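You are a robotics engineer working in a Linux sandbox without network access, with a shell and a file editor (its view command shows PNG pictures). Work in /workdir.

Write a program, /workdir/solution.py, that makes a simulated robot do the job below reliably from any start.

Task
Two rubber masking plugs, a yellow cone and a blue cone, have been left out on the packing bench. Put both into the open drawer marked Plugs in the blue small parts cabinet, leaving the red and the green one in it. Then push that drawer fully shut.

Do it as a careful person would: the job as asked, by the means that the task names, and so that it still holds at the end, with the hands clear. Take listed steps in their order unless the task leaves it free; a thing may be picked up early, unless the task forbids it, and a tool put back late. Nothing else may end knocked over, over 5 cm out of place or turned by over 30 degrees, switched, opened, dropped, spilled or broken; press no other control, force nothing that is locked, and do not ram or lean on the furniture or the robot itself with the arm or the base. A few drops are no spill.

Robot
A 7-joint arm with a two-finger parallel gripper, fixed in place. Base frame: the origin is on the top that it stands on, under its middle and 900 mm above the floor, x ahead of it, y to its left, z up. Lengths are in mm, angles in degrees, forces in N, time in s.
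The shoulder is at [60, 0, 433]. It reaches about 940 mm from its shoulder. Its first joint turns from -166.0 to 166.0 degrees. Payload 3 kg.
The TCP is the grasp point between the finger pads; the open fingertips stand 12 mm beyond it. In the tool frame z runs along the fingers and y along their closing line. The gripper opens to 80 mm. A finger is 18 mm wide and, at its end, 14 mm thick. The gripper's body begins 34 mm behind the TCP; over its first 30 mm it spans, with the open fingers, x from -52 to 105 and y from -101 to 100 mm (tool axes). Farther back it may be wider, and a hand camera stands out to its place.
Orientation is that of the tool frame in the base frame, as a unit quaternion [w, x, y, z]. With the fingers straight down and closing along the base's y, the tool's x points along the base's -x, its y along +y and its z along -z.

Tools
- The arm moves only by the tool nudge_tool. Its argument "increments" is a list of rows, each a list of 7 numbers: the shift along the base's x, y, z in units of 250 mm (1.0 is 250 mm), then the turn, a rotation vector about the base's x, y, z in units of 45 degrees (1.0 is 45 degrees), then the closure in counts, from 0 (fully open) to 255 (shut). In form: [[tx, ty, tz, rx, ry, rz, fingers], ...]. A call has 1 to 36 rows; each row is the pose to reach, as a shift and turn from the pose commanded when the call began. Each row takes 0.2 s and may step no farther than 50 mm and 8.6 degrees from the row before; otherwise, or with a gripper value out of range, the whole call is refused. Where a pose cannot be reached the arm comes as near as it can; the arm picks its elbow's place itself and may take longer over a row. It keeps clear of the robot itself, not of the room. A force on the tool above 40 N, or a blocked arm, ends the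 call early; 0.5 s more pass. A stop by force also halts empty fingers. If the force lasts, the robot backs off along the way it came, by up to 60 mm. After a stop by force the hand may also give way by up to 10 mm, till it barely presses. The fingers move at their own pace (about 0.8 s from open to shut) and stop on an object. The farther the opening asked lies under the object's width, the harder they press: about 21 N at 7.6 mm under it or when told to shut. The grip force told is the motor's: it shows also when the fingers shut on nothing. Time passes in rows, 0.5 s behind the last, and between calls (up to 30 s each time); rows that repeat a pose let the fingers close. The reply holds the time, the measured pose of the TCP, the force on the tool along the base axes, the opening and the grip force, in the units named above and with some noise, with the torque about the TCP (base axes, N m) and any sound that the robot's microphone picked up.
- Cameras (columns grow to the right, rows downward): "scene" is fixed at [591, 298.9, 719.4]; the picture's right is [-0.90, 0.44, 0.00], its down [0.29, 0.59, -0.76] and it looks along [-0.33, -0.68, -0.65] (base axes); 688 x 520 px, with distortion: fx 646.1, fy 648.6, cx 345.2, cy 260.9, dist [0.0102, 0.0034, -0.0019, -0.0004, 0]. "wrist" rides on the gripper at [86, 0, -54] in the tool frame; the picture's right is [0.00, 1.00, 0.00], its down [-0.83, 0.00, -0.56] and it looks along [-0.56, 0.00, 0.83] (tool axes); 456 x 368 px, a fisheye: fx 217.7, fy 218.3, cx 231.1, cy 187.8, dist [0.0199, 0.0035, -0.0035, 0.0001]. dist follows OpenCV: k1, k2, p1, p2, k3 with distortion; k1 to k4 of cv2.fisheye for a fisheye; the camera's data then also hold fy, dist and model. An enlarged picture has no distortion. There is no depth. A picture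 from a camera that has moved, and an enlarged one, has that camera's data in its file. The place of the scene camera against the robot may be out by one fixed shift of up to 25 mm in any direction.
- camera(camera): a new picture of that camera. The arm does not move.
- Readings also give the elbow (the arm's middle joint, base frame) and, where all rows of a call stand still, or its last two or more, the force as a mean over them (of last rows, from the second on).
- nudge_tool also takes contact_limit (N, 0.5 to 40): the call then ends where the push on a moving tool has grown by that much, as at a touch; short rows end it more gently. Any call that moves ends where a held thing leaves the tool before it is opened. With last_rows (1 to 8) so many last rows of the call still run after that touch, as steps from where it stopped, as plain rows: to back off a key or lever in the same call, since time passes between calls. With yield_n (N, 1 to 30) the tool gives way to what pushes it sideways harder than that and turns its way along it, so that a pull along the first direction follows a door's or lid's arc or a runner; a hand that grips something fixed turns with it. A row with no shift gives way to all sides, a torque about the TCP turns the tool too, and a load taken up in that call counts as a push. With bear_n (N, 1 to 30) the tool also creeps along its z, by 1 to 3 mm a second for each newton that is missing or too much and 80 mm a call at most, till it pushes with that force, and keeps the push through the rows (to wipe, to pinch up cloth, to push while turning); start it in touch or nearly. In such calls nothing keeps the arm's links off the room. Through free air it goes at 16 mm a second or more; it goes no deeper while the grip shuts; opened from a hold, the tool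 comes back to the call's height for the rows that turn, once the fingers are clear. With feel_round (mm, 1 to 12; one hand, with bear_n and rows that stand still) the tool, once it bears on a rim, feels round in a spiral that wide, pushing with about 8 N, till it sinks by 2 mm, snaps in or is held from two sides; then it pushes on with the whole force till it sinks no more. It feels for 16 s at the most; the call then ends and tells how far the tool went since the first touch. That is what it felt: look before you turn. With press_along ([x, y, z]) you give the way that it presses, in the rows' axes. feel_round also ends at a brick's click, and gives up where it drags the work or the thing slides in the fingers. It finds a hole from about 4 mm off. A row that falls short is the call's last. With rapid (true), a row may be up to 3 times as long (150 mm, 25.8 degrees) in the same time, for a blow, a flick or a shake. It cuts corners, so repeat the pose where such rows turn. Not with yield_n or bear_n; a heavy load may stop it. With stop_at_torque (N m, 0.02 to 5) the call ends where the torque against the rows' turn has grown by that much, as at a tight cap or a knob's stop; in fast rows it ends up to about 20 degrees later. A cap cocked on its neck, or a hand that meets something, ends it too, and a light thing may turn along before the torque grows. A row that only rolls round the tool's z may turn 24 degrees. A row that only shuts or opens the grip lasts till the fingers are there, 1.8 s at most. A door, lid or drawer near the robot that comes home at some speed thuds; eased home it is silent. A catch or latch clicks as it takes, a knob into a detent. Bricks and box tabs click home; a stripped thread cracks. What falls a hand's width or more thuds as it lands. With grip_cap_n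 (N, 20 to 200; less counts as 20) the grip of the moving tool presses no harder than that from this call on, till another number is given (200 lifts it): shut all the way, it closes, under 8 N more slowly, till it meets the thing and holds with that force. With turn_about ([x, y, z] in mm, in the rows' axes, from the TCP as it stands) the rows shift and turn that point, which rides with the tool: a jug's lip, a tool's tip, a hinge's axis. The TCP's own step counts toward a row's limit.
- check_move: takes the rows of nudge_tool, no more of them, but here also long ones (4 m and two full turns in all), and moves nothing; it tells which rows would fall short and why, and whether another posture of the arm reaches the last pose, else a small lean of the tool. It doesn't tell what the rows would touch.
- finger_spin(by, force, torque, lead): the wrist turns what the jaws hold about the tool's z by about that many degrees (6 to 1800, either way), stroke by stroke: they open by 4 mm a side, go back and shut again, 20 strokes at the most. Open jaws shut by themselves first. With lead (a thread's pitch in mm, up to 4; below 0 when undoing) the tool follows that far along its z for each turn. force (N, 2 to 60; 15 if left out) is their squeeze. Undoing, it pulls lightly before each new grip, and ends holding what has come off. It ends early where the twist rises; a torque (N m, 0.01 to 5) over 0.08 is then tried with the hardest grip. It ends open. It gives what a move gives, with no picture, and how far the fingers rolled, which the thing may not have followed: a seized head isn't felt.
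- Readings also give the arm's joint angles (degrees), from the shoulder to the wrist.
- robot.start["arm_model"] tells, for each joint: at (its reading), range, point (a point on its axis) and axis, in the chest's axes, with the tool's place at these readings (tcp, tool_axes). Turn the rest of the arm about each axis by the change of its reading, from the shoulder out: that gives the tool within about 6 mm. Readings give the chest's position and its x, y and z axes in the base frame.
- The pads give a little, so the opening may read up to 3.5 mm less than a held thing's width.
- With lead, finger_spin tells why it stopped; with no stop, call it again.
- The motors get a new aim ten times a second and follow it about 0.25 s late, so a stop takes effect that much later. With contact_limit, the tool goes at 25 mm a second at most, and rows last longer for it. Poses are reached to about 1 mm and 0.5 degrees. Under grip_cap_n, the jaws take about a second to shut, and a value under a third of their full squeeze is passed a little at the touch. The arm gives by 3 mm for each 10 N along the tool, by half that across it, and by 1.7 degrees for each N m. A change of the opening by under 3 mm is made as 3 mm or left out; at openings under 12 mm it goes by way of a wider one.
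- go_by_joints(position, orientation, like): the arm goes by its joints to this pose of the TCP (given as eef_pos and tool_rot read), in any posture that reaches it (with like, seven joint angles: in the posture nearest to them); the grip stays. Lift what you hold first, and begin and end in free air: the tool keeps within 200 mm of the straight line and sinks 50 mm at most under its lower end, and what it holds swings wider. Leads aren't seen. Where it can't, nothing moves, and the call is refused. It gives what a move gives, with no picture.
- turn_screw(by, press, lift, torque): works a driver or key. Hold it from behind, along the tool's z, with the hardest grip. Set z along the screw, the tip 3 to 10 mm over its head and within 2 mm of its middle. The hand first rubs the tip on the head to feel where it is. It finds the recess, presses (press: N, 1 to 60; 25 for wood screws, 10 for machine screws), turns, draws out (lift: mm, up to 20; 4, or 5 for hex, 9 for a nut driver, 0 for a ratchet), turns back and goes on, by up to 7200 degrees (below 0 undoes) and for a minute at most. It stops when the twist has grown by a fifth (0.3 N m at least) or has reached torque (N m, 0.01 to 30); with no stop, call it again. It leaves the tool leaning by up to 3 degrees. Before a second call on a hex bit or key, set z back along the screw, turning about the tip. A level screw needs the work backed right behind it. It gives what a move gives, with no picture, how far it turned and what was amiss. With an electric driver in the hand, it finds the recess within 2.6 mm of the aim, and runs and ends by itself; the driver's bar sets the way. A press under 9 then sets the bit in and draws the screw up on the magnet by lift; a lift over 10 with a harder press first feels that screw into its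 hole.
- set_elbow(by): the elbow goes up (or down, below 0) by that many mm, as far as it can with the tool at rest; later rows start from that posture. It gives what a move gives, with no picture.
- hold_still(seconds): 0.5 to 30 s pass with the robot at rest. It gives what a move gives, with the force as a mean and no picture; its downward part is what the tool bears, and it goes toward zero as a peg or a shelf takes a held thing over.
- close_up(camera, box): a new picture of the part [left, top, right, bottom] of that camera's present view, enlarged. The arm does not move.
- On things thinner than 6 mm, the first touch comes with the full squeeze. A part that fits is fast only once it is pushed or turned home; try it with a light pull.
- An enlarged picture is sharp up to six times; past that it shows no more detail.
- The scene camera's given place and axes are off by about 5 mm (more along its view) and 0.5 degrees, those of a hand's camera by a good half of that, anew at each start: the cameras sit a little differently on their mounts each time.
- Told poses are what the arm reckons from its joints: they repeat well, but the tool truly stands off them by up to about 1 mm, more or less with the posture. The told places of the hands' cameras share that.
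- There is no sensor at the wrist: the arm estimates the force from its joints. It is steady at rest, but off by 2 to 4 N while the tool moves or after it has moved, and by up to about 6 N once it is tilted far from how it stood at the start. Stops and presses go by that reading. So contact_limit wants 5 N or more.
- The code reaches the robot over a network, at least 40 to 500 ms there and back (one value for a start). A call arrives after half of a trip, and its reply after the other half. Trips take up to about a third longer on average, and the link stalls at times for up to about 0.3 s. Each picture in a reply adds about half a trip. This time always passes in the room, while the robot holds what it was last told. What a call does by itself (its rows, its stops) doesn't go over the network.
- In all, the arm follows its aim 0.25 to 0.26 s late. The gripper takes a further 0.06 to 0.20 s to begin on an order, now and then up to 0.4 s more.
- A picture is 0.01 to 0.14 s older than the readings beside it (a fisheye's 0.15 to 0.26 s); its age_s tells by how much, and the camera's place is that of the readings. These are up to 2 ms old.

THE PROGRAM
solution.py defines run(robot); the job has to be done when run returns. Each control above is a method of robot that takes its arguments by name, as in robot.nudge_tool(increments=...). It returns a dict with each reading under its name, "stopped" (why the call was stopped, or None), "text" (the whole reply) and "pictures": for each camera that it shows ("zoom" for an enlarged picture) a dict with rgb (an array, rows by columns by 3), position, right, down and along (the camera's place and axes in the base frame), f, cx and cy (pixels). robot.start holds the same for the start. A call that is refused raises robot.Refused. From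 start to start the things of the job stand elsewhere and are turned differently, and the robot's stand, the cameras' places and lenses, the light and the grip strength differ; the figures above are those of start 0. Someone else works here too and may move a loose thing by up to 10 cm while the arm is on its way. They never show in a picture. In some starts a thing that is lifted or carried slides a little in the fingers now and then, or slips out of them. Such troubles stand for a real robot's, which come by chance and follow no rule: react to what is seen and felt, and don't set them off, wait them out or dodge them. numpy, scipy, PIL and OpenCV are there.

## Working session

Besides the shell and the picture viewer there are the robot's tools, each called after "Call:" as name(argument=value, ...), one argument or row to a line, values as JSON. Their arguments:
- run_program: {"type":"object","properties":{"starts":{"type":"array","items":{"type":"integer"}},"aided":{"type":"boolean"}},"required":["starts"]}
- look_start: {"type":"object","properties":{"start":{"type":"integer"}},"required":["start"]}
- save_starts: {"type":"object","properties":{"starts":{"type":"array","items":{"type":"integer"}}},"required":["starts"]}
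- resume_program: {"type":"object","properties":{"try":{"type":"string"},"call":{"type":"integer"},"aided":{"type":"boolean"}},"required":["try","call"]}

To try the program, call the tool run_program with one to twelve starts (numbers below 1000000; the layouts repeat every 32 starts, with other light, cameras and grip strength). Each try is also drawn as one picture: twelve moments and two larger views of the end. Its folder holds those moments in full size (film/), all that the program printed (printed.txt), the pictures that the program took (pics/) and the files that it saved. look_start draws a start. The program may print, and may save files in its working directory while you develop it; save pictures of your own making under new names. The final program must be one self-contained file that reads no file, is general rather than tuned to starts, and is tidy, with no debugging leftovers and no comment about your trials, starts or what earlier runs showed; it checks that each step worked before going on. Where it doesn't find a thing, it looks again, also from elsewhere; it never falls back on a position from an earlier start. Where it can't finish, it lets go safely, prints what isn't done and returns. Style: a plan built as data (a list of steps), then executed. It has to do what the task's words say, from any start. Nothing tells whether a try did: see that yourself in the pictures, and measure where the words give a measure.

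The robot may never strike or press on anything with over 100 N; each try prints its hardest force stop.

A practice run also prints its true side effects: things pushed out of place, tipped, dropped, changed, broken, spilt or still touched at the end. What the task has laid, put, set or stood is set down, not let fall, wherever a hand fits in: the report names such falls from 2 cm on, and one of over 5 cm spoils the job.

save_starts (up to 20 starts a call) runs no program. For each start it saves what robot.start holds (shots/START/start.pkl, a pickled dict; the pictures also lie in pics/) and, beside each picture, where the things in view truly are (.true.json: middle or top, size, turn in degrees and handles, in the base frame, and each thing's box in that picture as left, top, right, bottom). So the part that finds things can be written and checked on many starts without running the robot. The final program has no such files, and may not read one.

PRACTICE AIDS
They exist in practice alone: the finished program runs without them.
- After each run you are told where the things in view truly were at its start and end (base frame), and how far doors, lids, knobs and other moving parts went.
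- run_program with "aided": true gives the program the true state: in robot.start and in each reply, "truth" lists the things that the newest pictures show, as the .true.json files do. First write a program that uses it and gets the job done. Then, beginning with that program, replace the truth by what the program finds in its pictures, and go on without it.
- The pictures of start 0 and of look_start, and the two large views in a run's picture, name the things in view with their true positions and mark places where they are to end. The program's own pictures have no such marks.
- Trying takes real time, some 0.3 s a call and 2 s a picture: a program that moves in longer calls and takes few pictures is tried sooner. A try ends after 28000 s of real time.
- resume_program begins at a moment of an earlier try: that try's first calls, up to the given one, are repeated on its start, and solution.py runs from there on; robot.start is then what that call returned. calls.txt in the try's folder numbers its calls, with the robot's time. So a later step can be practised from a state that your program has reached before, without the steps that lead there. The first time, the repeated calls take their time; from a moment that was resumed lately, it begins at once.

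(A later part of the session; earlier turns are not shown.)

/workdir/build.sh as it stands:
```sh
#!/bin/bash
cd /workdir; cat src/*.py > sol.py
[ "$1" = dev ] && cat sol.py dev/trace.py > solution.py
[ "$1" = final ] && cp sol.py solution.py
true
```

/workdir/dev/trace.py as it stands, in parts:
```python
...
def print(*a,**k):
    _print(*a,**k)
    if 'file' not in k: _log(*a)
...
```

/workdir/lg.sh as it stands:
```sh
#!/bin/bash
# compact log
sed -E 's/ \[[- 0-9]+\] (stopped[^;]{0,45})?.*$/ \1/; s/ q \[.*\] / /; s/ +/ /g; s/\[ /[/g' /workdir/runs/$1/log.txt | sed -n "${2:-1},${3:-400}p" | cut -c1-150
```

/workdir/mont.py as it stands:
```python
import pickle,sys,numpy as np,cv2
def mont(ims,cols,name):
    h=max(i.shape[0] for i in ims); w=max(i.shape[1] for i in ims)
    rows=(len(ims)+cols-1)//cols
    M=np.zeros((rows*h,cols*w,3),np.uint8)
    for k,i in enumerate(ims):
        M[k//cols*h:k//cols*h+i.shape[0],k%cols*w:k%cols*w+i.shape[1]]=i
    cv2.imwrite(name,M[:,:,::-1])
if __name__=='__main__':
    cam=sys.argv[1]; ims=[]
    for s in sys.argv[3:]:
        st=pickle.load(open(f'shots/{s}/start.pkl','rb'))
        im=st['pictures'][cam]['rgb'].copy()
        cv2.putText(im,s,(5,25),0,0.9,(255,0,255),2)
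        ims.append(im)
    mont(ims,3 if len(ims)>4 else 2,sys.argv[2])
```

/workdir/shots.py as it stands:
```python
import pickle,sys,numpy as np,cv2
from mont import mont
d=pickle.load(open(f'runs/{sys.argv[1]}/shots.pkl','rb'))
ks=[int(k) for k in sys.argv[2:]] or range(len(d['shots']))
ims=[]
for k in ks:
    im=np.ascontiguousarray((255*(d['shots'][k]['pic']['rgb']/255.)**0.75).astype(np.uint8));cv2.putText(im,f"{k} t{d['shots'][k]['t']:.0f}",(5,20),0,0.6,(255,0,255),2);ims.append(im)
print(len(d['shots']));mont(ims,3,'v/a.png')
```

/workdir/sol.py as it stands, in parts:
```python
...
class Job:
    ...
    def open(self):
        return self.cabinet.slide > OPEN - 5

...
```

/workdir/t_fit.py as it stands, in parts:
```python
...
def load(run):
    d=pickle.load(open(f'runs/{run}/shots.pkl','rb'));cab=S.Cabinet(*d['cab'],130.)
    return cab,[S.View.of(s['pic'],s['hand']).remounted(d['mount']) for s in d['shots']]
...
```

```bash
cd /workdir; ./lg.sh 036_start1024 | tail -48; cat t_all.py | head -30
```

```text
plan_grasp gap -0.5 m -27 [-305. 226.8 26.3] ypr [-122. -18. -30.] s 130 n 1/11 4s
plan_grasp gap -0.5 m -27 [-305. 226.8 26.3] ypr [-122. -18. -30.] s 66 n 2/10 4s
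 14 nudge [-264.6 203.3 111.4] w 36.4 F [0.9, 1.6, 0.7] 
 see y[-304.2 231.7 13. ]x4 r[2.8 69.1 34. ]x3 g[-1.5 -13.3 34. ]x3 b[-31.8 94.5 30.5][0.1 -1. -0.1]x2
 16 nudge [-274.3 203.6 58.1] w 36.4 F [-0.1, 1.8, -0.5] 
 see y[-302.2 234.2 13. ]x4 r[2.8 69.1 34. ]x3 g[-1.5 -13.3 34. ]x3 b[-31.8 94.5 30.5][0.1 -1. -0.1]x2
 18 nudge [-265.1 202.6 111.5] w 36.4 F [0.3, 1.7, 0.5] 
plan_grasp gap -1.7 m -35 [-302. 230. 27.] ypr [-118. -17. -30.] s 130 n 1/12 4s
plan_grasp gap -1.6 m -34 [-301.9 230. 27.2] ypr [-118. -18. -30.] s 66 n 1/12 4s
 see y[-299.2 232.5 13. ][-0. -0. -1.]x4 r[2.8 69.1 34. ]x3 g[-1.5 -13.3 34. ]x3 b[-31.8 94.5 30.5][0.1 -1. -0.1]x2
plan_grasp gap -0.0 m -23 [-299. 228.2 26.4] ypr [-113. -17. -30.] s 130 n 1/11 4s
plan_grasp gap -0.0 m -23 [-298.9 228.3 26.5] ypr [-113. -17. -30.] s 66 n 1/10 4s
 see y[-300.3 237.3 13. ]x4 r[2.8 69.1 34. ]x3 g[-1.5 -13.3 34. ]x3 b[-31.8 94.5 30.5][0.1 -1. -0.1]x2
plan_grasp gap 0.6 m -26 [-297.1 231.5 28.7] ypr [-89. 9. -30.] s 130 n 1/10 4s
plan_grasp gap -0.9 m -30 [-299.7 233.2 27.9] ypr [-116. -18. -30.] s 66 n 1/11 4s
 see y[-300.8 237.3 13. ]x4 r[2.8 69.1 34. ]x3 g[-1.5 -13.3 34. ]x3 b[-31.8 94.5 30.5][0.1 -1. -0.1]x2
 25 nudge [-271.8 202.5 55.2] w 36.4 F [0.6, 1.7, 0.2] 
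 see y[-299.8 233.4 13. ][-0. -0. -1.]x4 r[2.8 69.1 34. ]x3 g[-1.5 -13.3 34. ]x3 b[-31.8 94.5 30.5][0.1 -1. -0.1]x2
 27 nudge [-267.8 198.7 111. ] w 36.4 F [0.7, 1.0, -0.1] 
plan_grasp gap 1.6 m -25 [-296.9 227.8 28.6] ypr [89. -8. 30.] s 130 n 2/9 4s
plan_grasp gap -0.5 m -28 [-299. 229.3 28.2] ypr [-115. -18. -30.] s 66 n 1/11 4s
 see y[-299.8 233.4 13. ][-0. -0. -1.]x4 r[2.8 69.1 34. ]x3 g[-1.5 -13.3 34. ]x3 b[-31.8 94.5 30.5][0.1 -1. -0.1]x2
 31 nudge [-272.8 199.2 61.2] w 36.4 F [0.1, 1.1, -0.3] 
 see y[-299.8 233.4 13. ][-0. -0. -1.]x4 r[2.8 69.1 34. ]x3 g[-1.5 -13.3 34. ]x3 b[-31.8 94.5 30.5][0.1 -1. -0.1]x2
 33 nudge [-297.2 227.6 28.3] w 36.4 F [0.2, 0.9, 1.5] 
 34 nudge [-296.7 227.9 28.6] w 19.0 F [0.6, 1.6, 1.6] 
 35 nudge [-269.5 195.3 102.6] w 18.8 F [0.1, 0.2, -0.3] 
plan_stowing gap 8.0 m 10 [10.4 98. 50.3] ypr [90. 0. 0.] s 130 n 2/10 0s
 38 nudge [9.3 98.1 72.6] w 18.8 F [0.5, -0.7, 2.1] 
 39 nudge [10.7 98. 50.5] w 18.5 F [1.2, -0.1, 0.6] 
 40 nudge [10.7 98. 50.4] w 24.6 F [0.8, 0.4, 0.5] 
 41 nudge [11.1 117.8 154.7] w 24.6 F [0.3, 1.1, 0.5] 
 45 nudge [-0.2 159.8 169.6] w 79.8 F [0.6, 1.4, 0.3] 
 see r[2.8 69.1 34. ]x4 g[-1.5 -13.3 34. ]x3 b[-32. 95.9 30.5][0.1 -1. -0.1]x3 y[17.8 100.6 34. ]x1
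done: put the yellow plug into the drawer
 see r[2.9 69.3 34. ]x4 g[-1.5 -13.3 34. ]x3 b[-32. 96.2 30.5][0.1 -1. -0.1]x4 y[17.7 100.6 34. ]x2
done: see that the plugs are in the drawer
plan_slide gap 7.3 m 12 [-0. 183.8 49.5] ypr [-90. -52. 0.] s 130 n 1/5 1s
 50 nudge [0.3 192.7 100.6] w 0.0 F [1.9, 2.3, 0.4] 
 51 nudge [-0.2 183.6 49.1] w 0.0 F [1.2, 1.2, 1.2] 
 52 nudge [-0.3 53.3 49.8] w 0.0 F [-0.1, 5.2, 3.6] 
 53 nudge [-0.1 43.2 49.6] w 0.0 F [-5.8, 27.9, 6.8] 
 54 nudge [0.2 170.6 48.3] w 0.0 F [1.1, 1.3, 0.2] 
 55 nudge [-0. 192.8 99.8] w 0.0 F [0.6, 2.7, -0.6] 
 58 nudge [-20.3 199.9 189.9] w 79.8 F [0.7, 0.8, 1.0] 
measure_slide 0.0
done: push the drawer shut
real 336s
from lib import *
import sol as S,time,sys
from dataclasses import replace
np.set_printoptions(precision=0)
def world(s,grow=0):
    cab=truth_cab(load(s)[1],S);T=[]
    for k in (s,s+32):
        T+=load(k)[1]+json.load(open(f'shots/{k}/pics/000_wrist.true.json'))['things']
    cl=[S.Block(*cab.to_base([22,306,0])[:2],cab.yaw+45,95,60,45),S.Block(*cab.to_base([297,263,0])[:2],cab.yaw,240,180,100)]
    b=[t for t in T if t['name']=='sample box']
    if b: cl.append(S.Block(*b[0]['centre'][:2],b[0]['yaw'],77+grow,112+grow,45))
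    pl=[S.Plug(np.array(t['centre']),S.UP) for t in load(s)[1] if t['name']=='masking cone' and t['centre'][2]<20]
    return cab,tuple(cl),pl
def desc(w,cab):
    if w is None: return 'NONE'
    R=w.R[-1];e=Rot.from_matrix(cab.axes.T@R@np.diag([1,-1,-1])).as_euler('ZYX',degrees=True)
    return f'gap {w.gap:.1f} m {w.merit:.0f} {cab.local(w.p[-1])} ypr {e} n {len(w.route)}/{len(w.p)}'
if __name__=='__main__':
  for s in map(int,sys.argv[1:]):
    cab,cl,pl=world(s)
    red=S.Plug(cab.to_base([3,69.5,34]),S.UP)
    q=S.postures(cab.to_base([[0,210,230]]),S.tool_axes([cab.yaw+180.]),(0,))[0][0]
    inside=[red]
    for k in (1,0):
        t0=time.time()
        room=S.Room(cab,cl,tuple(inside+pl[:k]))
        w=S.plan_grasp(room,pl[k],q);print(s,'yb'[k],desc(w,cab),'%.0fs'%(time.time()-t0),end=' ')
        if not w: print();continue
        load_=S.held_plug(pl[k],w.p[-1],w.R[-1]);q=w.route[-1];pitch=np.degrees(np.arcsin(-w.R[-1][2,0]))
        room=replace(room,load=load_,openings=(23.,))
```

```bash
cd /workdir; ./lg.sh 036_start1024 | head -16;  python - <<'E'
import pickle
d=pickle.load(open('runs/036_start1024/shots.pkl','rb'));print(len(d['shots']),d['cab'],d['mount'])
E
python shots.py 036_start1024 0 2 4 5 6 9
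```

```text
 1 nudge [493.4 -72.4 480.8] w 79.5 F [0.5, 0.3, 1.3] 
spot_cabinet (array([514.2, -272.5, 359.5, 130. ]), 202)
spot_cabinet (array([515.1, -268.5, 359.5, 130. ]), 140)
fit_cabinet (array([514.6, -272.4, 360.4, 130.4]), array([1. , 0.7, -2.4, 0.3, 0. , 0.2]), np.float64(0.57))
measure_slide 130.39795802747892
find_clutter [[219, 23, 79, 106, 96, 44], [539, 31, 45, 54, 86, 36], [819, -10, 0, 261, 186, 106]]
 see y[-307. 223.2 13. ]x1 r[2.5 69. 34. ]x1 g[-0.6 -14.2 34. ]x1
 see y[-307.3 226.1 13. ]x2 r[2.5 69. 34. ]x1 g[-2.1 -14.3 34. ]x2
 see y[-304. 229.3 13. ]x3 r[2.5 69. 34. ]x1 g[-2.1 -14.3 34. ]x2
 see y[-304.2 230.3 13. ]x4 r[2.7 69.2 34. ]x2 g[-2.1 -14.3 34. ]x2 b[-32.2 96.5 30.5][0.1 -1. -0.1]x1
 see y[-304.7 231. 13. ]x4 r[2.8 69.1 34. ]x3 g[-1.5 -13.3 34. ]x3 b[-31.8 94.5 30.5][0.1 -1. -0.1]x2
done: find the cabinet and the plugs
done: put the blue plug into the drawer
done: make room beside it
plan_grasp gap -0.5 m -27 [-305. 226.8 26.3] ypr [-122. -18. -30.] s 130 n 1/11 4s
plan_grasp gap -0.5 m -27 [-305. 226.8 26.3] ypr [-122. -18. -30.] s 66 n 2/10 4s
16 (np.float64(514.6325753344835), np.float64(-272.375972129909), np.float64(360.4129195162273)) [ 1.00697585  0.71888514 -2.43888352  0.27443639  0.01072547  0.24887317]
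16
```

View /workdir/v/a.png

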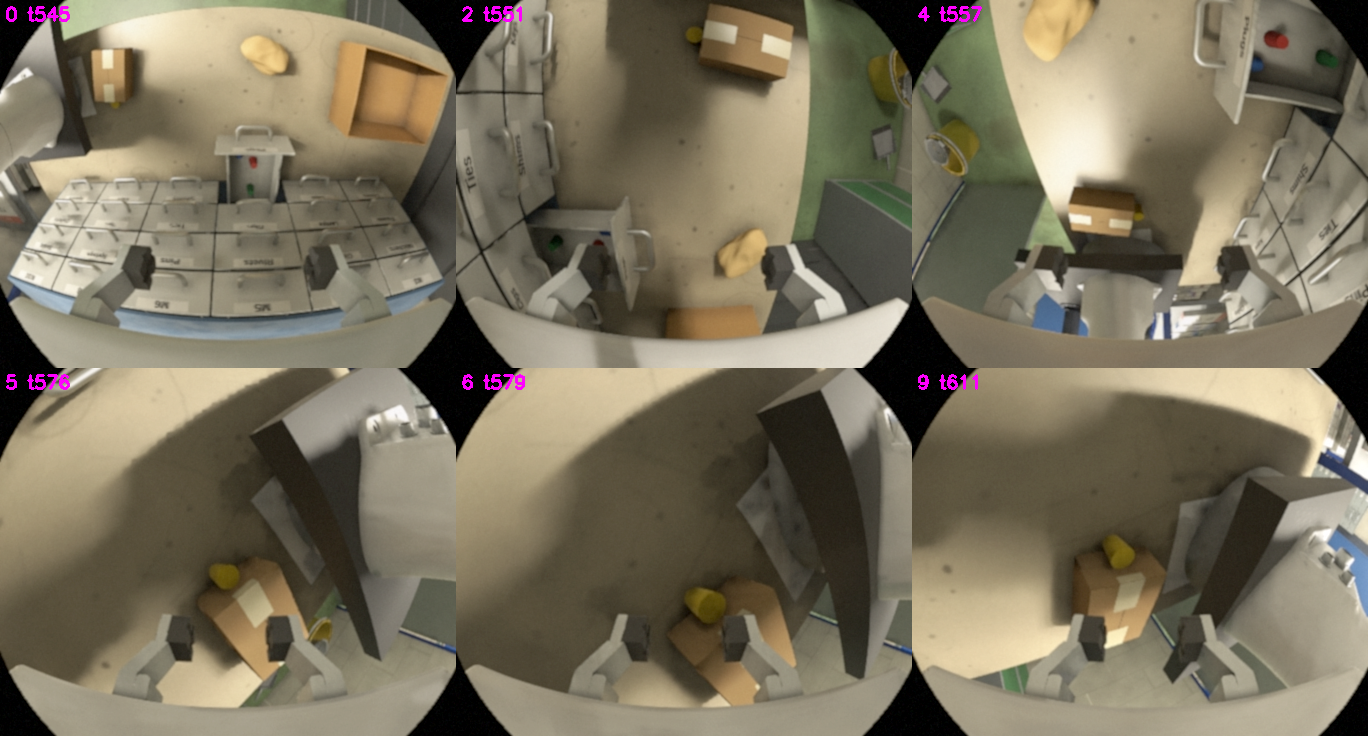

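```bash
cd /workdir; ./build.sh final; grep -nE "[^ ]open\(| open\(['\"]|pickle|debug|trace|truth" solution.py; awk 'length>120{print FILENAME": "FNR}' solution.py; diff final_keep2.py solution.py; md5sum solution.py
```

```text
8c8
< from functools import cached_property
---
> from functools import cached_property, reduce
94a95,104
>     def short_of(self, plug):
>         """The block with its nearest side taken back, if it reaches into the place of the plug."""
>         at, size = self.local(plug.centre)[:2], np.array([self.length, self.width])
>         overlap = size / 2 + PLUG_FOOT - np.abs(at)
>         if not 0 < overlap.min() < 25:
>             return self
>         cut = overlap * (overlap == overlap.min())
>         x, y, _ = self.to_base([*(-np.sign(at) * cut / 2), 0])
>         return Block(x, y, self.yaw, *(size - cut), self.top)
> 
998c1008
<         turn = np.degrees(np.arcsin(np.abs(R[..., 1] @ plug.axis)))
---
>         turn = np.degrees(np.arcsin(np.abs(R[..., 1] @ plug.axis).clip(0, 1)))
1153c1163,1164
<         return replace(Room(self.cabinet, self.clutter, plugs), **changes)
---
>         clutter = tuple(reduce(Block.short_of, self.plugs.values(), block) for block in self.clutter)
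>         return replace(Room(self.cabinet, clutter, plugs), **changes)
1316c1327
<             arm.move(goal - 14 * out, step=1.5, contact_limit=float(np.clip(PUSH - arm.force @ out, 8, PUSH)))
---
>             arm.move(goal - 14 * out, step=0.8, contact_limit=float(np.clip(PUSH - arm.force @ out, 8, PUSH)))
8621f48b73ce041a2a8d99ebe521dcb8  solution.py
```

Call:
run_program(
  starts=[1044,1045,1046,1047,1048,1049,1050,1051,1052,1053,1054,1055],
)

```text
start 1044: the program ran to its end; ended at 215 s after 111 calls; force stops 0; side effects: none; picture: runs/037_start1044/film.png
truly, at the start (base frame, mm): masking cone middle [178.0, -280.0, 13.0], turned -175.0 degrees; parts plugs top [225.0, -571.0, 21.0], turned 135.0 degrees; masking cone middle [184.0, -399.0, 13.0], turned -80.0 degrees; plugs parts drawer middle [249.0, -547.0, 40.0], slid to 130.0 (shut 0.0, open 152.0); size eight parts drawer middle [-74.0, -409.0, 298.0], slid to 0.0 (shut 0.0, open 152.0); size ten parts drawer middle [-189.0, -294.0, 298.0], slid to 0.0 (shut 0.0, open 152.0); springs parts drawer middle [-74.0, -409.0, 212.0], slid to 0.0 (shut 0.0, open 152.0); size six parts drawer middle [42.0, -524.0, 298.0], slid to 0.0 (shut 0.0, open 152.0); seals parts drawer middle [-189.0, -294.0, 212.0], slid to 0.0 (shut 0.0, open 152.0); pins parts drawer middle [42.0, -524.0, 212.0], slid to 0.0 (shut 0.0, open 152.0); tips parts drawer middle [-74.0, -409.0, 126.0], slid to 0.0 (shut 0.0, open 152.0); spray nozzle middle [-70.0, -406.0, 128.0], turned 123.0 degrees; collets parts drawer middle [-189.0, -294.0, 126.0], slid to 0.0 (shut 0.0, open 152.0); ties parts drawer middle [42.0, -524.0, 126.0], slid to 0.0 (shut 0.0, open 152.0); size five parts drawer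 middle [157.0, -639.0, 298.0], slid to 0.0 (shut 0.0, open 152.0); keys parts drawer middle [-74.0, -409.0, 40.0], slid to 0.0 (shut 0.0, open 152.0)
truly, at the end (base frame, mm): plugs parts drawer middle [157.0, -639.0, 40.0], slid to -0.0 (shut 0.0, open 152.0); packing paper wad middle [437.0, -387.0, 21.0]; rivets parts drawer middle [157.0, -639.0, 212.0], slid to 0.0 (shut 0.0, open 152.0); clips parts drawer middle [157.0, -639.0, 126.0], slid to 0.0 (shut 0.0, open 152.0); size five parts drawer middle [157.0, -639.0, 298.0], slid to 0.0 (shut 0.0, open 152.0); sample box middle [240.0, -211.0, 22.0], turned 125.0 degrees; pins parts drawer middle [42.0, -524.0, 212.0], slid to 0.0 (shut 0.0, open 152.0); masking cone middle [164.0, -636.0, 34.0], turned 135.0 degrees; ties parts drawer middle [42.0, -524.0, 126.0], slid to 0.0 (shut 0.0, open 152.0); size six parts drawer middle [42.0, -524.0, 298.0], slid to 0.0 (shut 0.0, open 152.0); circlips parts drawer middle [272.0, -755.0, 212.0], slid to 0.0 (shut 0.0, open 152.0); lamps parts drawer middle [272.0, -755.0, 126.0], slid to 0.0 (shut 0.0, open 152.0); shims parts drawer middle [42.0, -524.0, 40.0], slid to -0.0 (shut 0.0, open 152.0); size four parts drawer middle [272.0, -755.0, 298.0], slid to 0.0 (shut 0.0, open 152.0); small hex bolt middle [106.0, -693.0, 283.0], turned 146.0 degrees; caps parts drawer middle [272.0, -755.0, 40.0], slid to -0.0 (shut 0.0, open 152.0)
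truly, parts that move: plugs parts drawer slides from 0 (shut) to 152 (open) mm: 130 at the start, -0 to 130 on the way, -0 at the end; size eight parts drawer slides from 0 (shut) to 152 (open) mm: 0 at the start, 0 to 0 on the way, 0 at the end; size ten parts drawer slides from 0 (shut) to 152 (open) mm: 0 at the start, 0 to 0 on the way, 0 at the end; springs parts drawer slides from 0 (shut) to 152 (open) mm: 0 at the start, 0 to 0 on the way, 0 at the end; size six parts drawer slides from 0 (shut) to 152 (open) mm: 0 at the start, 0 to 0 on the way, 0 at the end; seals parts drawer slides from 0 (shut) to 152 (open) mm: 0 at the start, 0 to 0 on the way, 0 at the end; pins parts drawer slides from 0 (shut) to 152 (open) mm: 0 at the start, 0 to 0 on the way, 0 at the end; tips parts drawer slides from 0 (shut) to 152 (open) mm: 0 at the start, 0 to 0 on the way, 0 at the end
done: find the cabinet and the plugs
done: put the blue plug into the drawer
done: make room beside it
  setback: a move was stopped (the held thing left the tool; the commanded pose is now the measured one)
done: put the yellow plug into the drawer
done: see that the plugs are in the drawer
done: push the drawer shut

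start 1045: the program ran to its end; ended at 174 s after 86 calls; force stops 0; side effects: none; picture: runs/037_start1045/film.png
truly, at the start (base frame, mm): masking cone middle [18.0, -189.0, 13.0], turned 166.0 degrees; parts plugs top [119.0, -465.0, 21.0], turned 135.0 degrees; masking cone middle [76.0, -325.0, 13.0], turned 146.0 degrees; plugs parts drawer middle [143.0, -441.0, 40.0], slid to 130.0 (shut 0.0, open 152.0); packing paper wad middle [331.0, -281.0, 21.0]; shipping carton middle [495.0, -509.0, 50.0], turned 135.0 degrees; sample box middle [153.0, -125.0, 22.0], turned 125.0 degrees; masking cone middle [149.0, -438.0, 34.0], turned 135.0 degrees; size five parts drawer middle [51.0, -533.0, 298.0], slid to 0.0 (shut 0.0, open 152.0)
truly, at the end (base frame, mm): plugs parts drawer middle [51.0, -533.0, 40.0], slid to -0.0 (shut 0.0, open 152.0); packing paper wad middle [331.0, -281.0, 21.0]; sample box middle [153.0, -125.0, 22.0], turned 125.0 degrees; clips parts drawer middle [51.0, -533.0, 126.0], slid to 0.0 (shut 0.0, open 152.0); pins parts drawer middle [-64.0, -418.0, 212.0], slid to 0.0 (shut 0.0, open 152.0); ties parts drawer middle [-64.0, -418.0, 126.0], slid to 0.0 (shut 0.0, open 152.0); size six parts drawer middle [-64.0, -418.0, 298.0], slid to 0.0 (shut 0.0, open 152.0); circlips parts drawer middle [166.0, -649.0, 212.0], slid to 0.0 (shut 0.0, open 152.0); lamps parts drawer middle [166.0, -649.0, 126.0], slid to 0.0 (shut 0.0, open 152.0); shims parts drawer middle [-64.0, -418.0, 40.0], slid to -0.0 (shut 0.0, open 152.0); size four parts drawer middle [166.0, -649.0, 298.0], slid to 0.0 (shut 0.0, open 152.0); caps parts drawer middle [166.0, -649.0, 40.0], slid to -0.0 (shut 0.0, open 152.0);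 shipping carton middle [495.0, -509.0, 50.0], turned 135.0 degrees; steel shim middle [-116.0, -472.0, 22.0], turned 143.0 degrees; springs parts drawer middle [-180.0, -303.0, 212.0], slid to 0.0 (shut 0.0, open 152.0); spray nozzle middle [-176.0, -300.0, 128.0], turned 123.0 degrees
truly, parts that move: plugs parts drawer slides from 0 (shut) to 152 (open) mm: 130 at the start, -0 to 130 on the way, -0 at the end; size five parts drawer slides from 0 (shut) to 152 (open) mm: 0 at the start, 0 to 0 on the way, 0 at the end; size four parts drawer slides from 0 (shut) to 152 (open) mm: 0 at the start, 0 to 0 on the way, 0 at the end; size six parts drawer slides from 0 (shut) to 152 (open) mm: 0 at the start, 0 to 0 on the way, 0 at the end; rivets parts drawer slides from 0 (shut) to 152 (open) mm: 0 at the start, 0 to 0 on the way, 0 at the end; pins parts drawer slides from 0 (shut) to 152 (open) mm: 0 at the start, 0 to 0 on the way, 0 at the end; circlips parts drawer slides from 0 (shut) to 152 (open) mm: 0 at the start, 0 to 0 on the way, 0 at the end; clips parts drawer slides from 0 (shut) to 152 (open) mm: 0 at the start, 0 to 0 on the way, 0 at the end
done: find the cabinet and the plugs
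done: put the blue plug into the drawer
done: make room beside it
done: put the yellow plug into the drawer
done: see that the plugs are in the drawer
done: push the drawer shut

start 1046: the program ran to its end; ended at 210 s after 101 calls; force stops 0; side effects: none; picture: runs/037_start1046/film.png
truly, at the start (base frame, mm): masking cone middle [74.0, -194.0, 13.0], turned -113.0 degrees; parts plugs top [119.0, -465.0, 21.0], turned 135.0 degrees; masking cone middle [163.0, -205.0, 13.0], turned -179.0 degrees; plugs parts drawer middle [143.0, -441.0, 40.0], slid to 130.0 (shut 0.0, open 152.0); size five parts drawer middle [51.0, -533.0, 298.0], slid to 0.0 (shut 0.0, open 152.0); size six parts drawer middle [-64.0, -418.0, 298.0], slid to 0.0 (shut 0.0, open 152.0); rivets parts drawer middle [51.0, -533.0, 212.0], slid to 0.0 (shut 0.0, open 152.0); pins parts drawer middle [-64.0, -418.0, 212.0], slid to 0.0 (shut 0.0, open 152.0); size four parts drawer middle [166.0, -649.0, 298.0], slid to 0.0 (shut 0.0, open 152.0); clips parts drawer middle [51.0, -533.0, 126.0], slid to 0.0 (shut 0.0, open 152.0); ties parts drawer middle [-64.0, -418.0, 126.0], slid to 0.0 (shut 0.0, open 152.0); size eight parts drawer middle [-180.0, -303.0, 298.0], slid to 0.0 (shut 0.0, open 152.0); circlips parts drawer middle [166.0, -649.0, 212.0], slid to 0.0 (shut 0.0, open 152.0); springs parts drawer middle [-180.0, -303.0, 212.0], slid to 0.0 (shut 0.0, open 152.0); hex bolt middle [-236.0, -356.0, 285.0], turned 127.0 degrees; masking cone middle [149.0, -438.0, 34.0], turned 135.0 degrees
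truly, at the end (base frame, mm): plugs parts drawer middle [51.0, -533.0, 40.0], slid to -0.0 (shut 0.0, open 152.0); packing paper wad middle [331.0, -281.0, 21.0]; rivets parts drawer middle [51.0, -533.0, 212.0], slid to 0.0 (shut 0.0, open 152.0); clips parts drawer middle [51.0, -533.0, 126.0], slid to 0.0 (shut 0.0, open 152.0); sample box middle [213.0, -112.0, 22.0], turned 125.0 degrees; size five parts drawer middle [51.0, -533.0, 298.0], slid to 0.0 (shut 0.0, open 152.0); pins parts drawer middle [-64.0, -418.0, 212.0], slid to 0.0 (shut 0.0, open 152.0); ties parts drawer middle [-64.0, -418.0, 126.0], slid to 0.0 (shut 0.0, open 152.0); size six parts drawer middle [-64.0, -418.0, 298.0], slid to 0.0 (shut 0.0, open 152.0); circlips parts drawer middle [166.0, -649.0, 212.0], slid to 0.0 (shut 0.0, open 152.0); lamps parts drawer middle [166.0, -649.0, 126.0], slid to 0.0 (shut 0.0, open 152.0); shims parts drawer middle [-64.0, -418.0, 40.0], slid to 0.0 (shut 0.0, open 152.0); size four parts drawer middle [166.0, -649.0, 298.0], slid to 0.0 (shut 0.0, open 152.0); caps parts drawer middle [166.0, -649.0, 40.0], slid to 0.0 (shut 0.0, open 152.0); shipping carton middle [495.0, -509.0, 50.0], turned 135.0 degrees; steel shim middle [-116.0, -472.0, 22.0], turned 143.0 degrees
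truly, parts that move: plugs parts drawer slides from 0 (shut) to 152 (open) mm: 130 at the start, -0 to 130 on the way, -0 at the end; size five parts drawer slides from 0 (shut) to 152 (open) mm: 0 at the start, 0 to 0 on the way, 0 at the end; size six parts drawer slides from 0 (shut) to 152 (open) mm: 0 at the start, 0 to 0 on the way, 0 at the end; rivets parts drawer slides from 0 (shut) to 152 (open) mm: 0 at the start, 0 to 0 on the way, 0 at the end; pins parts drawer slides from 0 (shut) to 152 (open) mm: 0 at the start, 0 to 0 on the way, 0 at the end; size four parts drawer slides from 0 (shut) to 152 (open) mm: 0 at the start, 0 to 0 on the way, 0 at the end; clips parts drawer slides from 0 (shut) to 152 (open) mm: 0 at the start, 0 to 0 on the way, 0 at the end; ties parts drawer slides from 0 (shut) to 152 (open) mm: 0 at the start, 0 to 0 on the way, 0 at the end
done: find the cabinet and the plugs
  setback: the blue plug is not where it was
done: put the blue plug into the drawer
done: make room beside it
done: put the yellow plug into the drawer
done: see that the plugs are in the drawer
done: push the drawer shut

start 1047: the program ran to its end; ended at 442 s after 183 calls; force stops 0; side effects: none; picture: runs/037_start1047/film.png
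truly, at the start (base frame, mm): masking cone middle [230.0, -72.0, 13.0], turned 32.0 degrees; parts plugs top [513.0, -195.0, 21.0], turned 180.0 degrees; masking cone middle [329.0, -24.0, 13.0], turned -152.0 degrees; plugs parts drawer middle [513.0, -161.0, 40.0], slid to 130.0 (shut 0.0, open 152.0); packing paper wad middle [532.0, 85.0, 21.0]; sample box middle [253.0, 70.0, 22.0], turned 170.0 degrees
truly, at the end (base frame, mm): plugs parts drawer middle [513.0, -291.0, 40.0], slid to -0.0 (shut 0.0, open 152.0); packing paper wad middle [532.0, 85.0, 21.0]; rivets parts drawer middle [513.0, -291.0, 212.0], slid to 0.0 (shut 0.0, open 152.0); clips parts drawer middle [513.0, -291.0, 126.0], slid to 0.0 (shut 0.0, open 152.0); size five parts drawer middle [513.0, -291.0, 298.0], slid to 0.0 (shut 0.0, open 152.0); pins parts drawer middle [350.0, -291.0, 212.0], slid to 0.0 (shut 0.0, open 152.0); sample box middle [253.0, 70.0, 22.0], turned 170.0 degrees; ties parts drawer middle [350.0, -291.0, 126.0], slid to 0.0 (shut 0.0, open 152.0); size six parts drawer middle [350.0, -291.0, 298.0], slid to 0.0 (shut 0.0, open 152.0); circlips parts drawer middle [676.0, -291.0, 212.0], slid to 0.0 (shut 0.0, open 152.0); lamps parts drawer middle [676.0, -291.0, 126.0], slid to 0.0 (shut 0.0, open 152.0); shims parts drawer middle [350.0, -291.0, 40.0], slid to -0.0 (shut 0.0, open 152.0); size four parts drawer middle [676.0, -291.0, 298.0], slid to 0.0 (shut 0.0, open 152.0); steel shim middle [351.0, -287.0, 22.0], turned -171.0 degrees; caps parts drawer middle [676.0, -291.0, 40.0], slid to 0.0 (shut 0.0, open 152.0); shipping carton middle [810.0, 40.0, 50.0], turned 180.0 degrees
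truly, parts that move: plugs parts drawer slides from 0 (shut) to 152 (open) mm: 130 at the start, -0 to 130 on the way, -0 at the end; size five parts drawer slides from 0 (shut) to 152 (open) mm: 0 at the start, 0 to 0 on the way, 0 at the end; size six parts drawer slides from 0 (shut) to 152 (open) mm: 0 at the start, 0 to 0 on the way, 0 at the end; rivets parts drawer slides from 0 (shut) to 152 (open) mm: 0 at the start, 0 to 0 on the way, 0 at the end; size four parts drawer slides from 0 (shut) to 152 (open) mm: 0 at the start, 0 to 0 on the way, 0 at the end; pins parts drawer slides from 0 (shut) to 152 (open) mm: 0 at the start, 0 to 0 on the way, 0 at the end; circlips parts drawer slides from 0 (shut) to 152 (open) mm: 0 at the start, 0 to 0 on the way, 0 at the end; clips parts drawer slides from 0 (shut) to 152 (open) mm: 0 at the start, 0 to 0 on the way, 0 at the end
done: find the cabinet and the plugs
  setback: a move was stopped (the held thing left the tool; the commanded pose is now the measured one)
  setback: a move was stopped (the held thing left the tool; the commanded pose is now the measured one)
  setback: the blue plug is not between the fingers
done: put the blue plug into the drawer
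done: make room beside it
  setback: the yellow plug is not between the fingers
done: put the yellow plug into the drawer
done: see that the plugs are in the drawer
done: push the drawer shut

start 1048: the program ran to its end; ended at 214 s after 105 calls; force stops 0; side effects: none; picture: runs/037_start1048/film.png
truly, at the start (base frame, mm): masking cone middle [338.0, -188.0, 13.0], turned -140.0 degrees; parts plugs top [563.0, -245.0, 21.0], turned 180.0 degrees; masking cone middle [390.0, -178.0, 13.0], turned -42.0 degrees; plugs parts drawer middle [563.0, -211.0, 40.0], slid to 130.0 (shut 0.0, open 152.0); size six parts drawer middle [400.0, -341.0, 298.0], slid to 0.0 (shut 0.0, open 152.0); size five parts drawer middle [563.0, -341.0, 298.0], slid to 0.0 (shut 0.0, open 152.0); pins parts drawer middle [400.0, -341.0, 212.0], slid to 0.0 (shut 0.0, open 152.0); size eight parts drawer middle [237.0, -341.0, 298.0], slid to 0.0 (shut 0.0, open 152.0); rivets parts drawer middle [563.0, -341.0, 212.0], slid to 0.0 (shut 0.0, open 152.0); springs parts drawer middle [237.0, -341.0, 212.0], slid to 0.0 (shut 0.0, open 152.0); ties parts drawer middle [400.0, -341.0, 126.0], slid to 0.0 (shut 0.0, open 152.0); clips parts drawer middle [563.0, -341.0, 126.0], slid to 0.0 (shut 0.0, open 152.0); spray nozzle middle [238.0, -337.0, 128.0], turned 168.0 degrees; size four parts drawer middle [726.0, -341.0, 298.0], slid to 0.0 (shut 0.0, open 152.0); tips parts drawer middle [237.0, -341.0, 126.0], slid to 0.0 (shut 0.0, open 152.0); masking cone middle [566.0, -204.0, 34.0], turned -180.0 degrees
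truly, at the end (base frame, mm): plugs parts drawer middle [563.0, -341.0, 40.0], slid to -0.0 (shut 0.0, open 152.0); packing paper wad middle [582.0, 35.0, 21.0]; sample box middle [380.0, -16.0, 22.0], turned 170.0 degrees; rivets parts drawer middle [563.0, -341.0, 212.0], slid to 0.0 (shut 0.0, open 152.0); clips parts drawer middle [563.0, -341.0, 126.0], slid to 0.0 (shut 0.0, open 152.0); size five parts drawer middle [563.0, -341.0, 298.0], slid to 0.0 (shut 0.0, open 152.0); pins parts drawer middle [400.0, -341.0, 212.0], slid to 0.0 (shut 0.0, open 152.0); masking cone middle [566.0, -335.0, 34.0], turned -180.0 degrees; ties parts drawer middle [400.0, -341.0, 126.0], slid to 0.0 (shut 0.0, open 152.0); size six parts drawer middle [400.0, -341.0, 298.0], slid to 0.0 (shut 0.0, open 152.0); circlips parts drawer middle [726.0, -341.0, 212.0], slid to 0.0 (shut 0.0, open 152.0); lamps parts drawer middle [726.0, -341.0, 126.0], slid to 0.0 (shut 0.0, open 152.0); shims parts drawer middle [400.0, -341.0, 40.0], slid to -0.0 (shut 0.0, open 152.0); size four parts drawer middle [726.0, -341.0, 298.0], slid to 0.0 (shut 0.0, open 152.0); caps parts drawer middle [726.0, -341.0, 40.0], slid to -0.0 (shut 0.0, open 152.0); shipping carton middle [860.0, -10.0, 50.0], turned 180.0 degrees
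truly, parts that move: plugs parts drawer slides from 0 (shut) to 152 (open) mm: 130 at the start, -0 to 130 on the way, -0 at the end; size six parts drawer slides from 0 (shut) to 152 (open) mm: 0 at the start, 0 to 0 on the way, 0 at the end; size five parts drawer slides from 0 (shut) to 152 (open) mm: 0 at the start, 0 to 0 on the way, 0 at the end; pins parts drawer slides from 0 (shut) to 152 (open) mm: 0 at the start, 0 to 0 on the way, 0 at the end; size eight parts drawer slides from 0 (shut) to 152 (open) mm: 0 at the start, 0 to 0 on the way, 0 at the end; rivets parts drawer slides from 0 (shut) to 152 (open) mm: 0 at the start, 0 to 0 on the way, 0 at the end; springs parts drawer slides from 0 (shut) to 152 (open) mm: 0 at the start, 0 to 0 on the way, 0 at the end; ties parts drawer slides from 0 (shut) to 152 (open) mm: 0 at the start, 0 to 0 on the way, 0 at the end
done: find the cabinet and the plugs
  setback: the blue plug is not where it was
done: put the blue plug into the drawer
done: make room beside it
done: put the yellow plug into the drawer
done: see that the plugs are in the drawer
done: push the drawer shut

start 1049: the program ran to its end; ended at 169 s after 79 calls; force stops 0; side effects: none; picture: runs/037_start1049/film.png
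truly, at the start (base frame, mm): masking cone middle [257.0, 148.0, 13.0], turned -78.0 degrees; parts plugs top [571.0, 225.0, 21.0], turned -135.0 degrees; masking cone middle [325.0, 324.0, 13.0], turned -23.0 degrees; plugs parts drawer middle [548.0, 249.0, 40.0], slid to 130.0 (shut 0.0, open 152.0); packing paper wad middle [387.0, 437.0, 21.0]; sample box middle [284.0, 254.0, 22.0], turned -145.0 degrees
truly, at the end (base frame, mm): plugs parts drawer middle [639.0, 157.0, 40.0], slid to -0.0 (shut 0.0, open 152.0); packing paper wad middle [387.0, 437.0, 21.0]; sample box middle [284.0, 254.0, 22.0], turned -145.0 degrees; rivets parts drawer middle [639.0, 157.0, 212.0], slid to 0.0 (shut 0.0, open 152.0); clips parts drawer middle [639.0, 157.0, 126.0], slid to 0.0 (shut 0.0, open 152.0); size five parts drawer middle [639.0, 157.0, 298.0], slid to 0.0 (shut 0.0, open 152.0); pins parts drawer middle [524.0, 41.0, 212.0], slid to 0.0 (shut 0.0, open 152.0); ties parts drawer middle [524.0, 41.0, 126.0], slid to 0.0 (shut 0.0, open 152.0); size six parts drawer middle [524.0, 41.0, 298.0], slid to 0.0 (shut 0.0, open 152.0); circlips parts drawer middle [755.0, 272.0, 212.0], slid to 0.0 (shut 0.0, open 152.0); lamps parts drawer middle [755.0, 272.0, 126.0], slid to 0.0 (shut 0.0, open 152.0); shims parts drawer middle [524.0, 41.0, 40.0], slid to 0.0 (shut 0.0, open 152.0); size four parts drawer middle [755.0, 272.0, 298.0], slid to 0.0 (shut 0.0, open 152.0); caps parts drawer middle [755.0, 272.0, 40.0], slid to 0.0 (shut 0.0, open 152.0); shipping carton middle [615.0, 601.0, 50.0], turned -135.0 degrees; hex bolt middle [577.0, -11.0, 283.0], turned -123.0 degrees
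truly, parts that move: plugs parts drawer slides from 0 (shut) to 152 (open) mm: 130 at the start, -0 to 130 on the way, -0 at the end; size five parts drawer slides from 0 (shut) to 152 (open) mm: 0 at the start, 0 to 0 on the way, 0 at the end; size six parts drawer slides from 0 (shut) to 152 (open) mm: 0 at the start, 0 to 0 on the way, 0 at the end; rivets parts drawer slides from 0 (shut) to 152 (open) mm: 0 at the start, 0 to 0 on the way, 0 at the end; size four parts drawer slides from 0 (shut) to 152 (open) mm: 0 at the start, 0 to 0 on the way, 0 at the end; pins parts drawer slides from 0 (shut) to 152 (open) mm: 0 at the start, 0 to 0 on the way, 0 at the end; circlips parts drawer slides from 0 (shut) to 152 (open) mm: 0 at the start, 0 to 0 on the way, 0 at the end; clips parts drawer slides from 0 (shut) to 152 (open) mm: 0 at the start, 0 to 0 on the way, 0 at the end
done: find the cabinet and the plugs
done: put the blue plug into the drawer
done: make room beside it
done: put the yellow plug into the drawer
done: see that the plugs are in the drawer
done: push the drawer shut

start 1050: the program ran to its end; ended at 232 s after 115 calls; force stops 0; side effects: none; picture: runs/037_start1050/film.png
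truly, at the start (base frame, mm): masking cone middle [280.0, -159.0, 13.0], turned 56.0 degrees; parts plugs top [513.0, -245.0, 21.0], turned 180.0 degrees; masking cone middle [332.0, -144.0, 13.0], turned -1.0 degrees; plugs parts drawer middle [513.0, -211.0, 40.0], slid to 130.0 (shut 0.0, open 152.0); size six parts drawer middle [350.0, -341.0, 298.0], slid to 0.0 (shut 0.0, open 152.0); size five parts drawer middle [513.0, -341.0, 298.0], slid to 0.0 (shut 0.0, open 152.0); pins parts drawer middle [350.0, -341.0, 212.0], slid to 0.0 (shut 0.0, open 152.0); rivets parts drawer middle [513.0, -341.0, 212.0], slid to 0.0 (shut 0.0, open 152.0); size eight parts drawer middle [187.0, -341.0, 298.0], slid to 0.0 (shut 0.0, open 152.0); ties parts drawer middle [350.0, -341.0, 126.0], slid to 0.0 (shut 0.0, open 152.0); springs parts drawer middle [187.0, -341.0, 212.0], slid to 0.0 (shut 0.0, open 152.0); clips parts drawer middle [513.0, -341.0, 126.0], slid to 0.0 (shut 0.0, open 152.0); size four parts drawer middle [676.0, -341.0, 298.0], slid to 0.0 (shut 0.0, open 152.0); tips parts drawer middle [187.0, -341.0, 126.0], slid to 0.0 (shut 0.0, open 152.0); circlips parts drawer middle [676.0, -341.0, 212.0], slid to 0.0 (shut 0.0, open 152.0); shims parts drawer middle [350.0, -341.0, 40.0], slid to 0.0 (shut 0.0, open 152.0)
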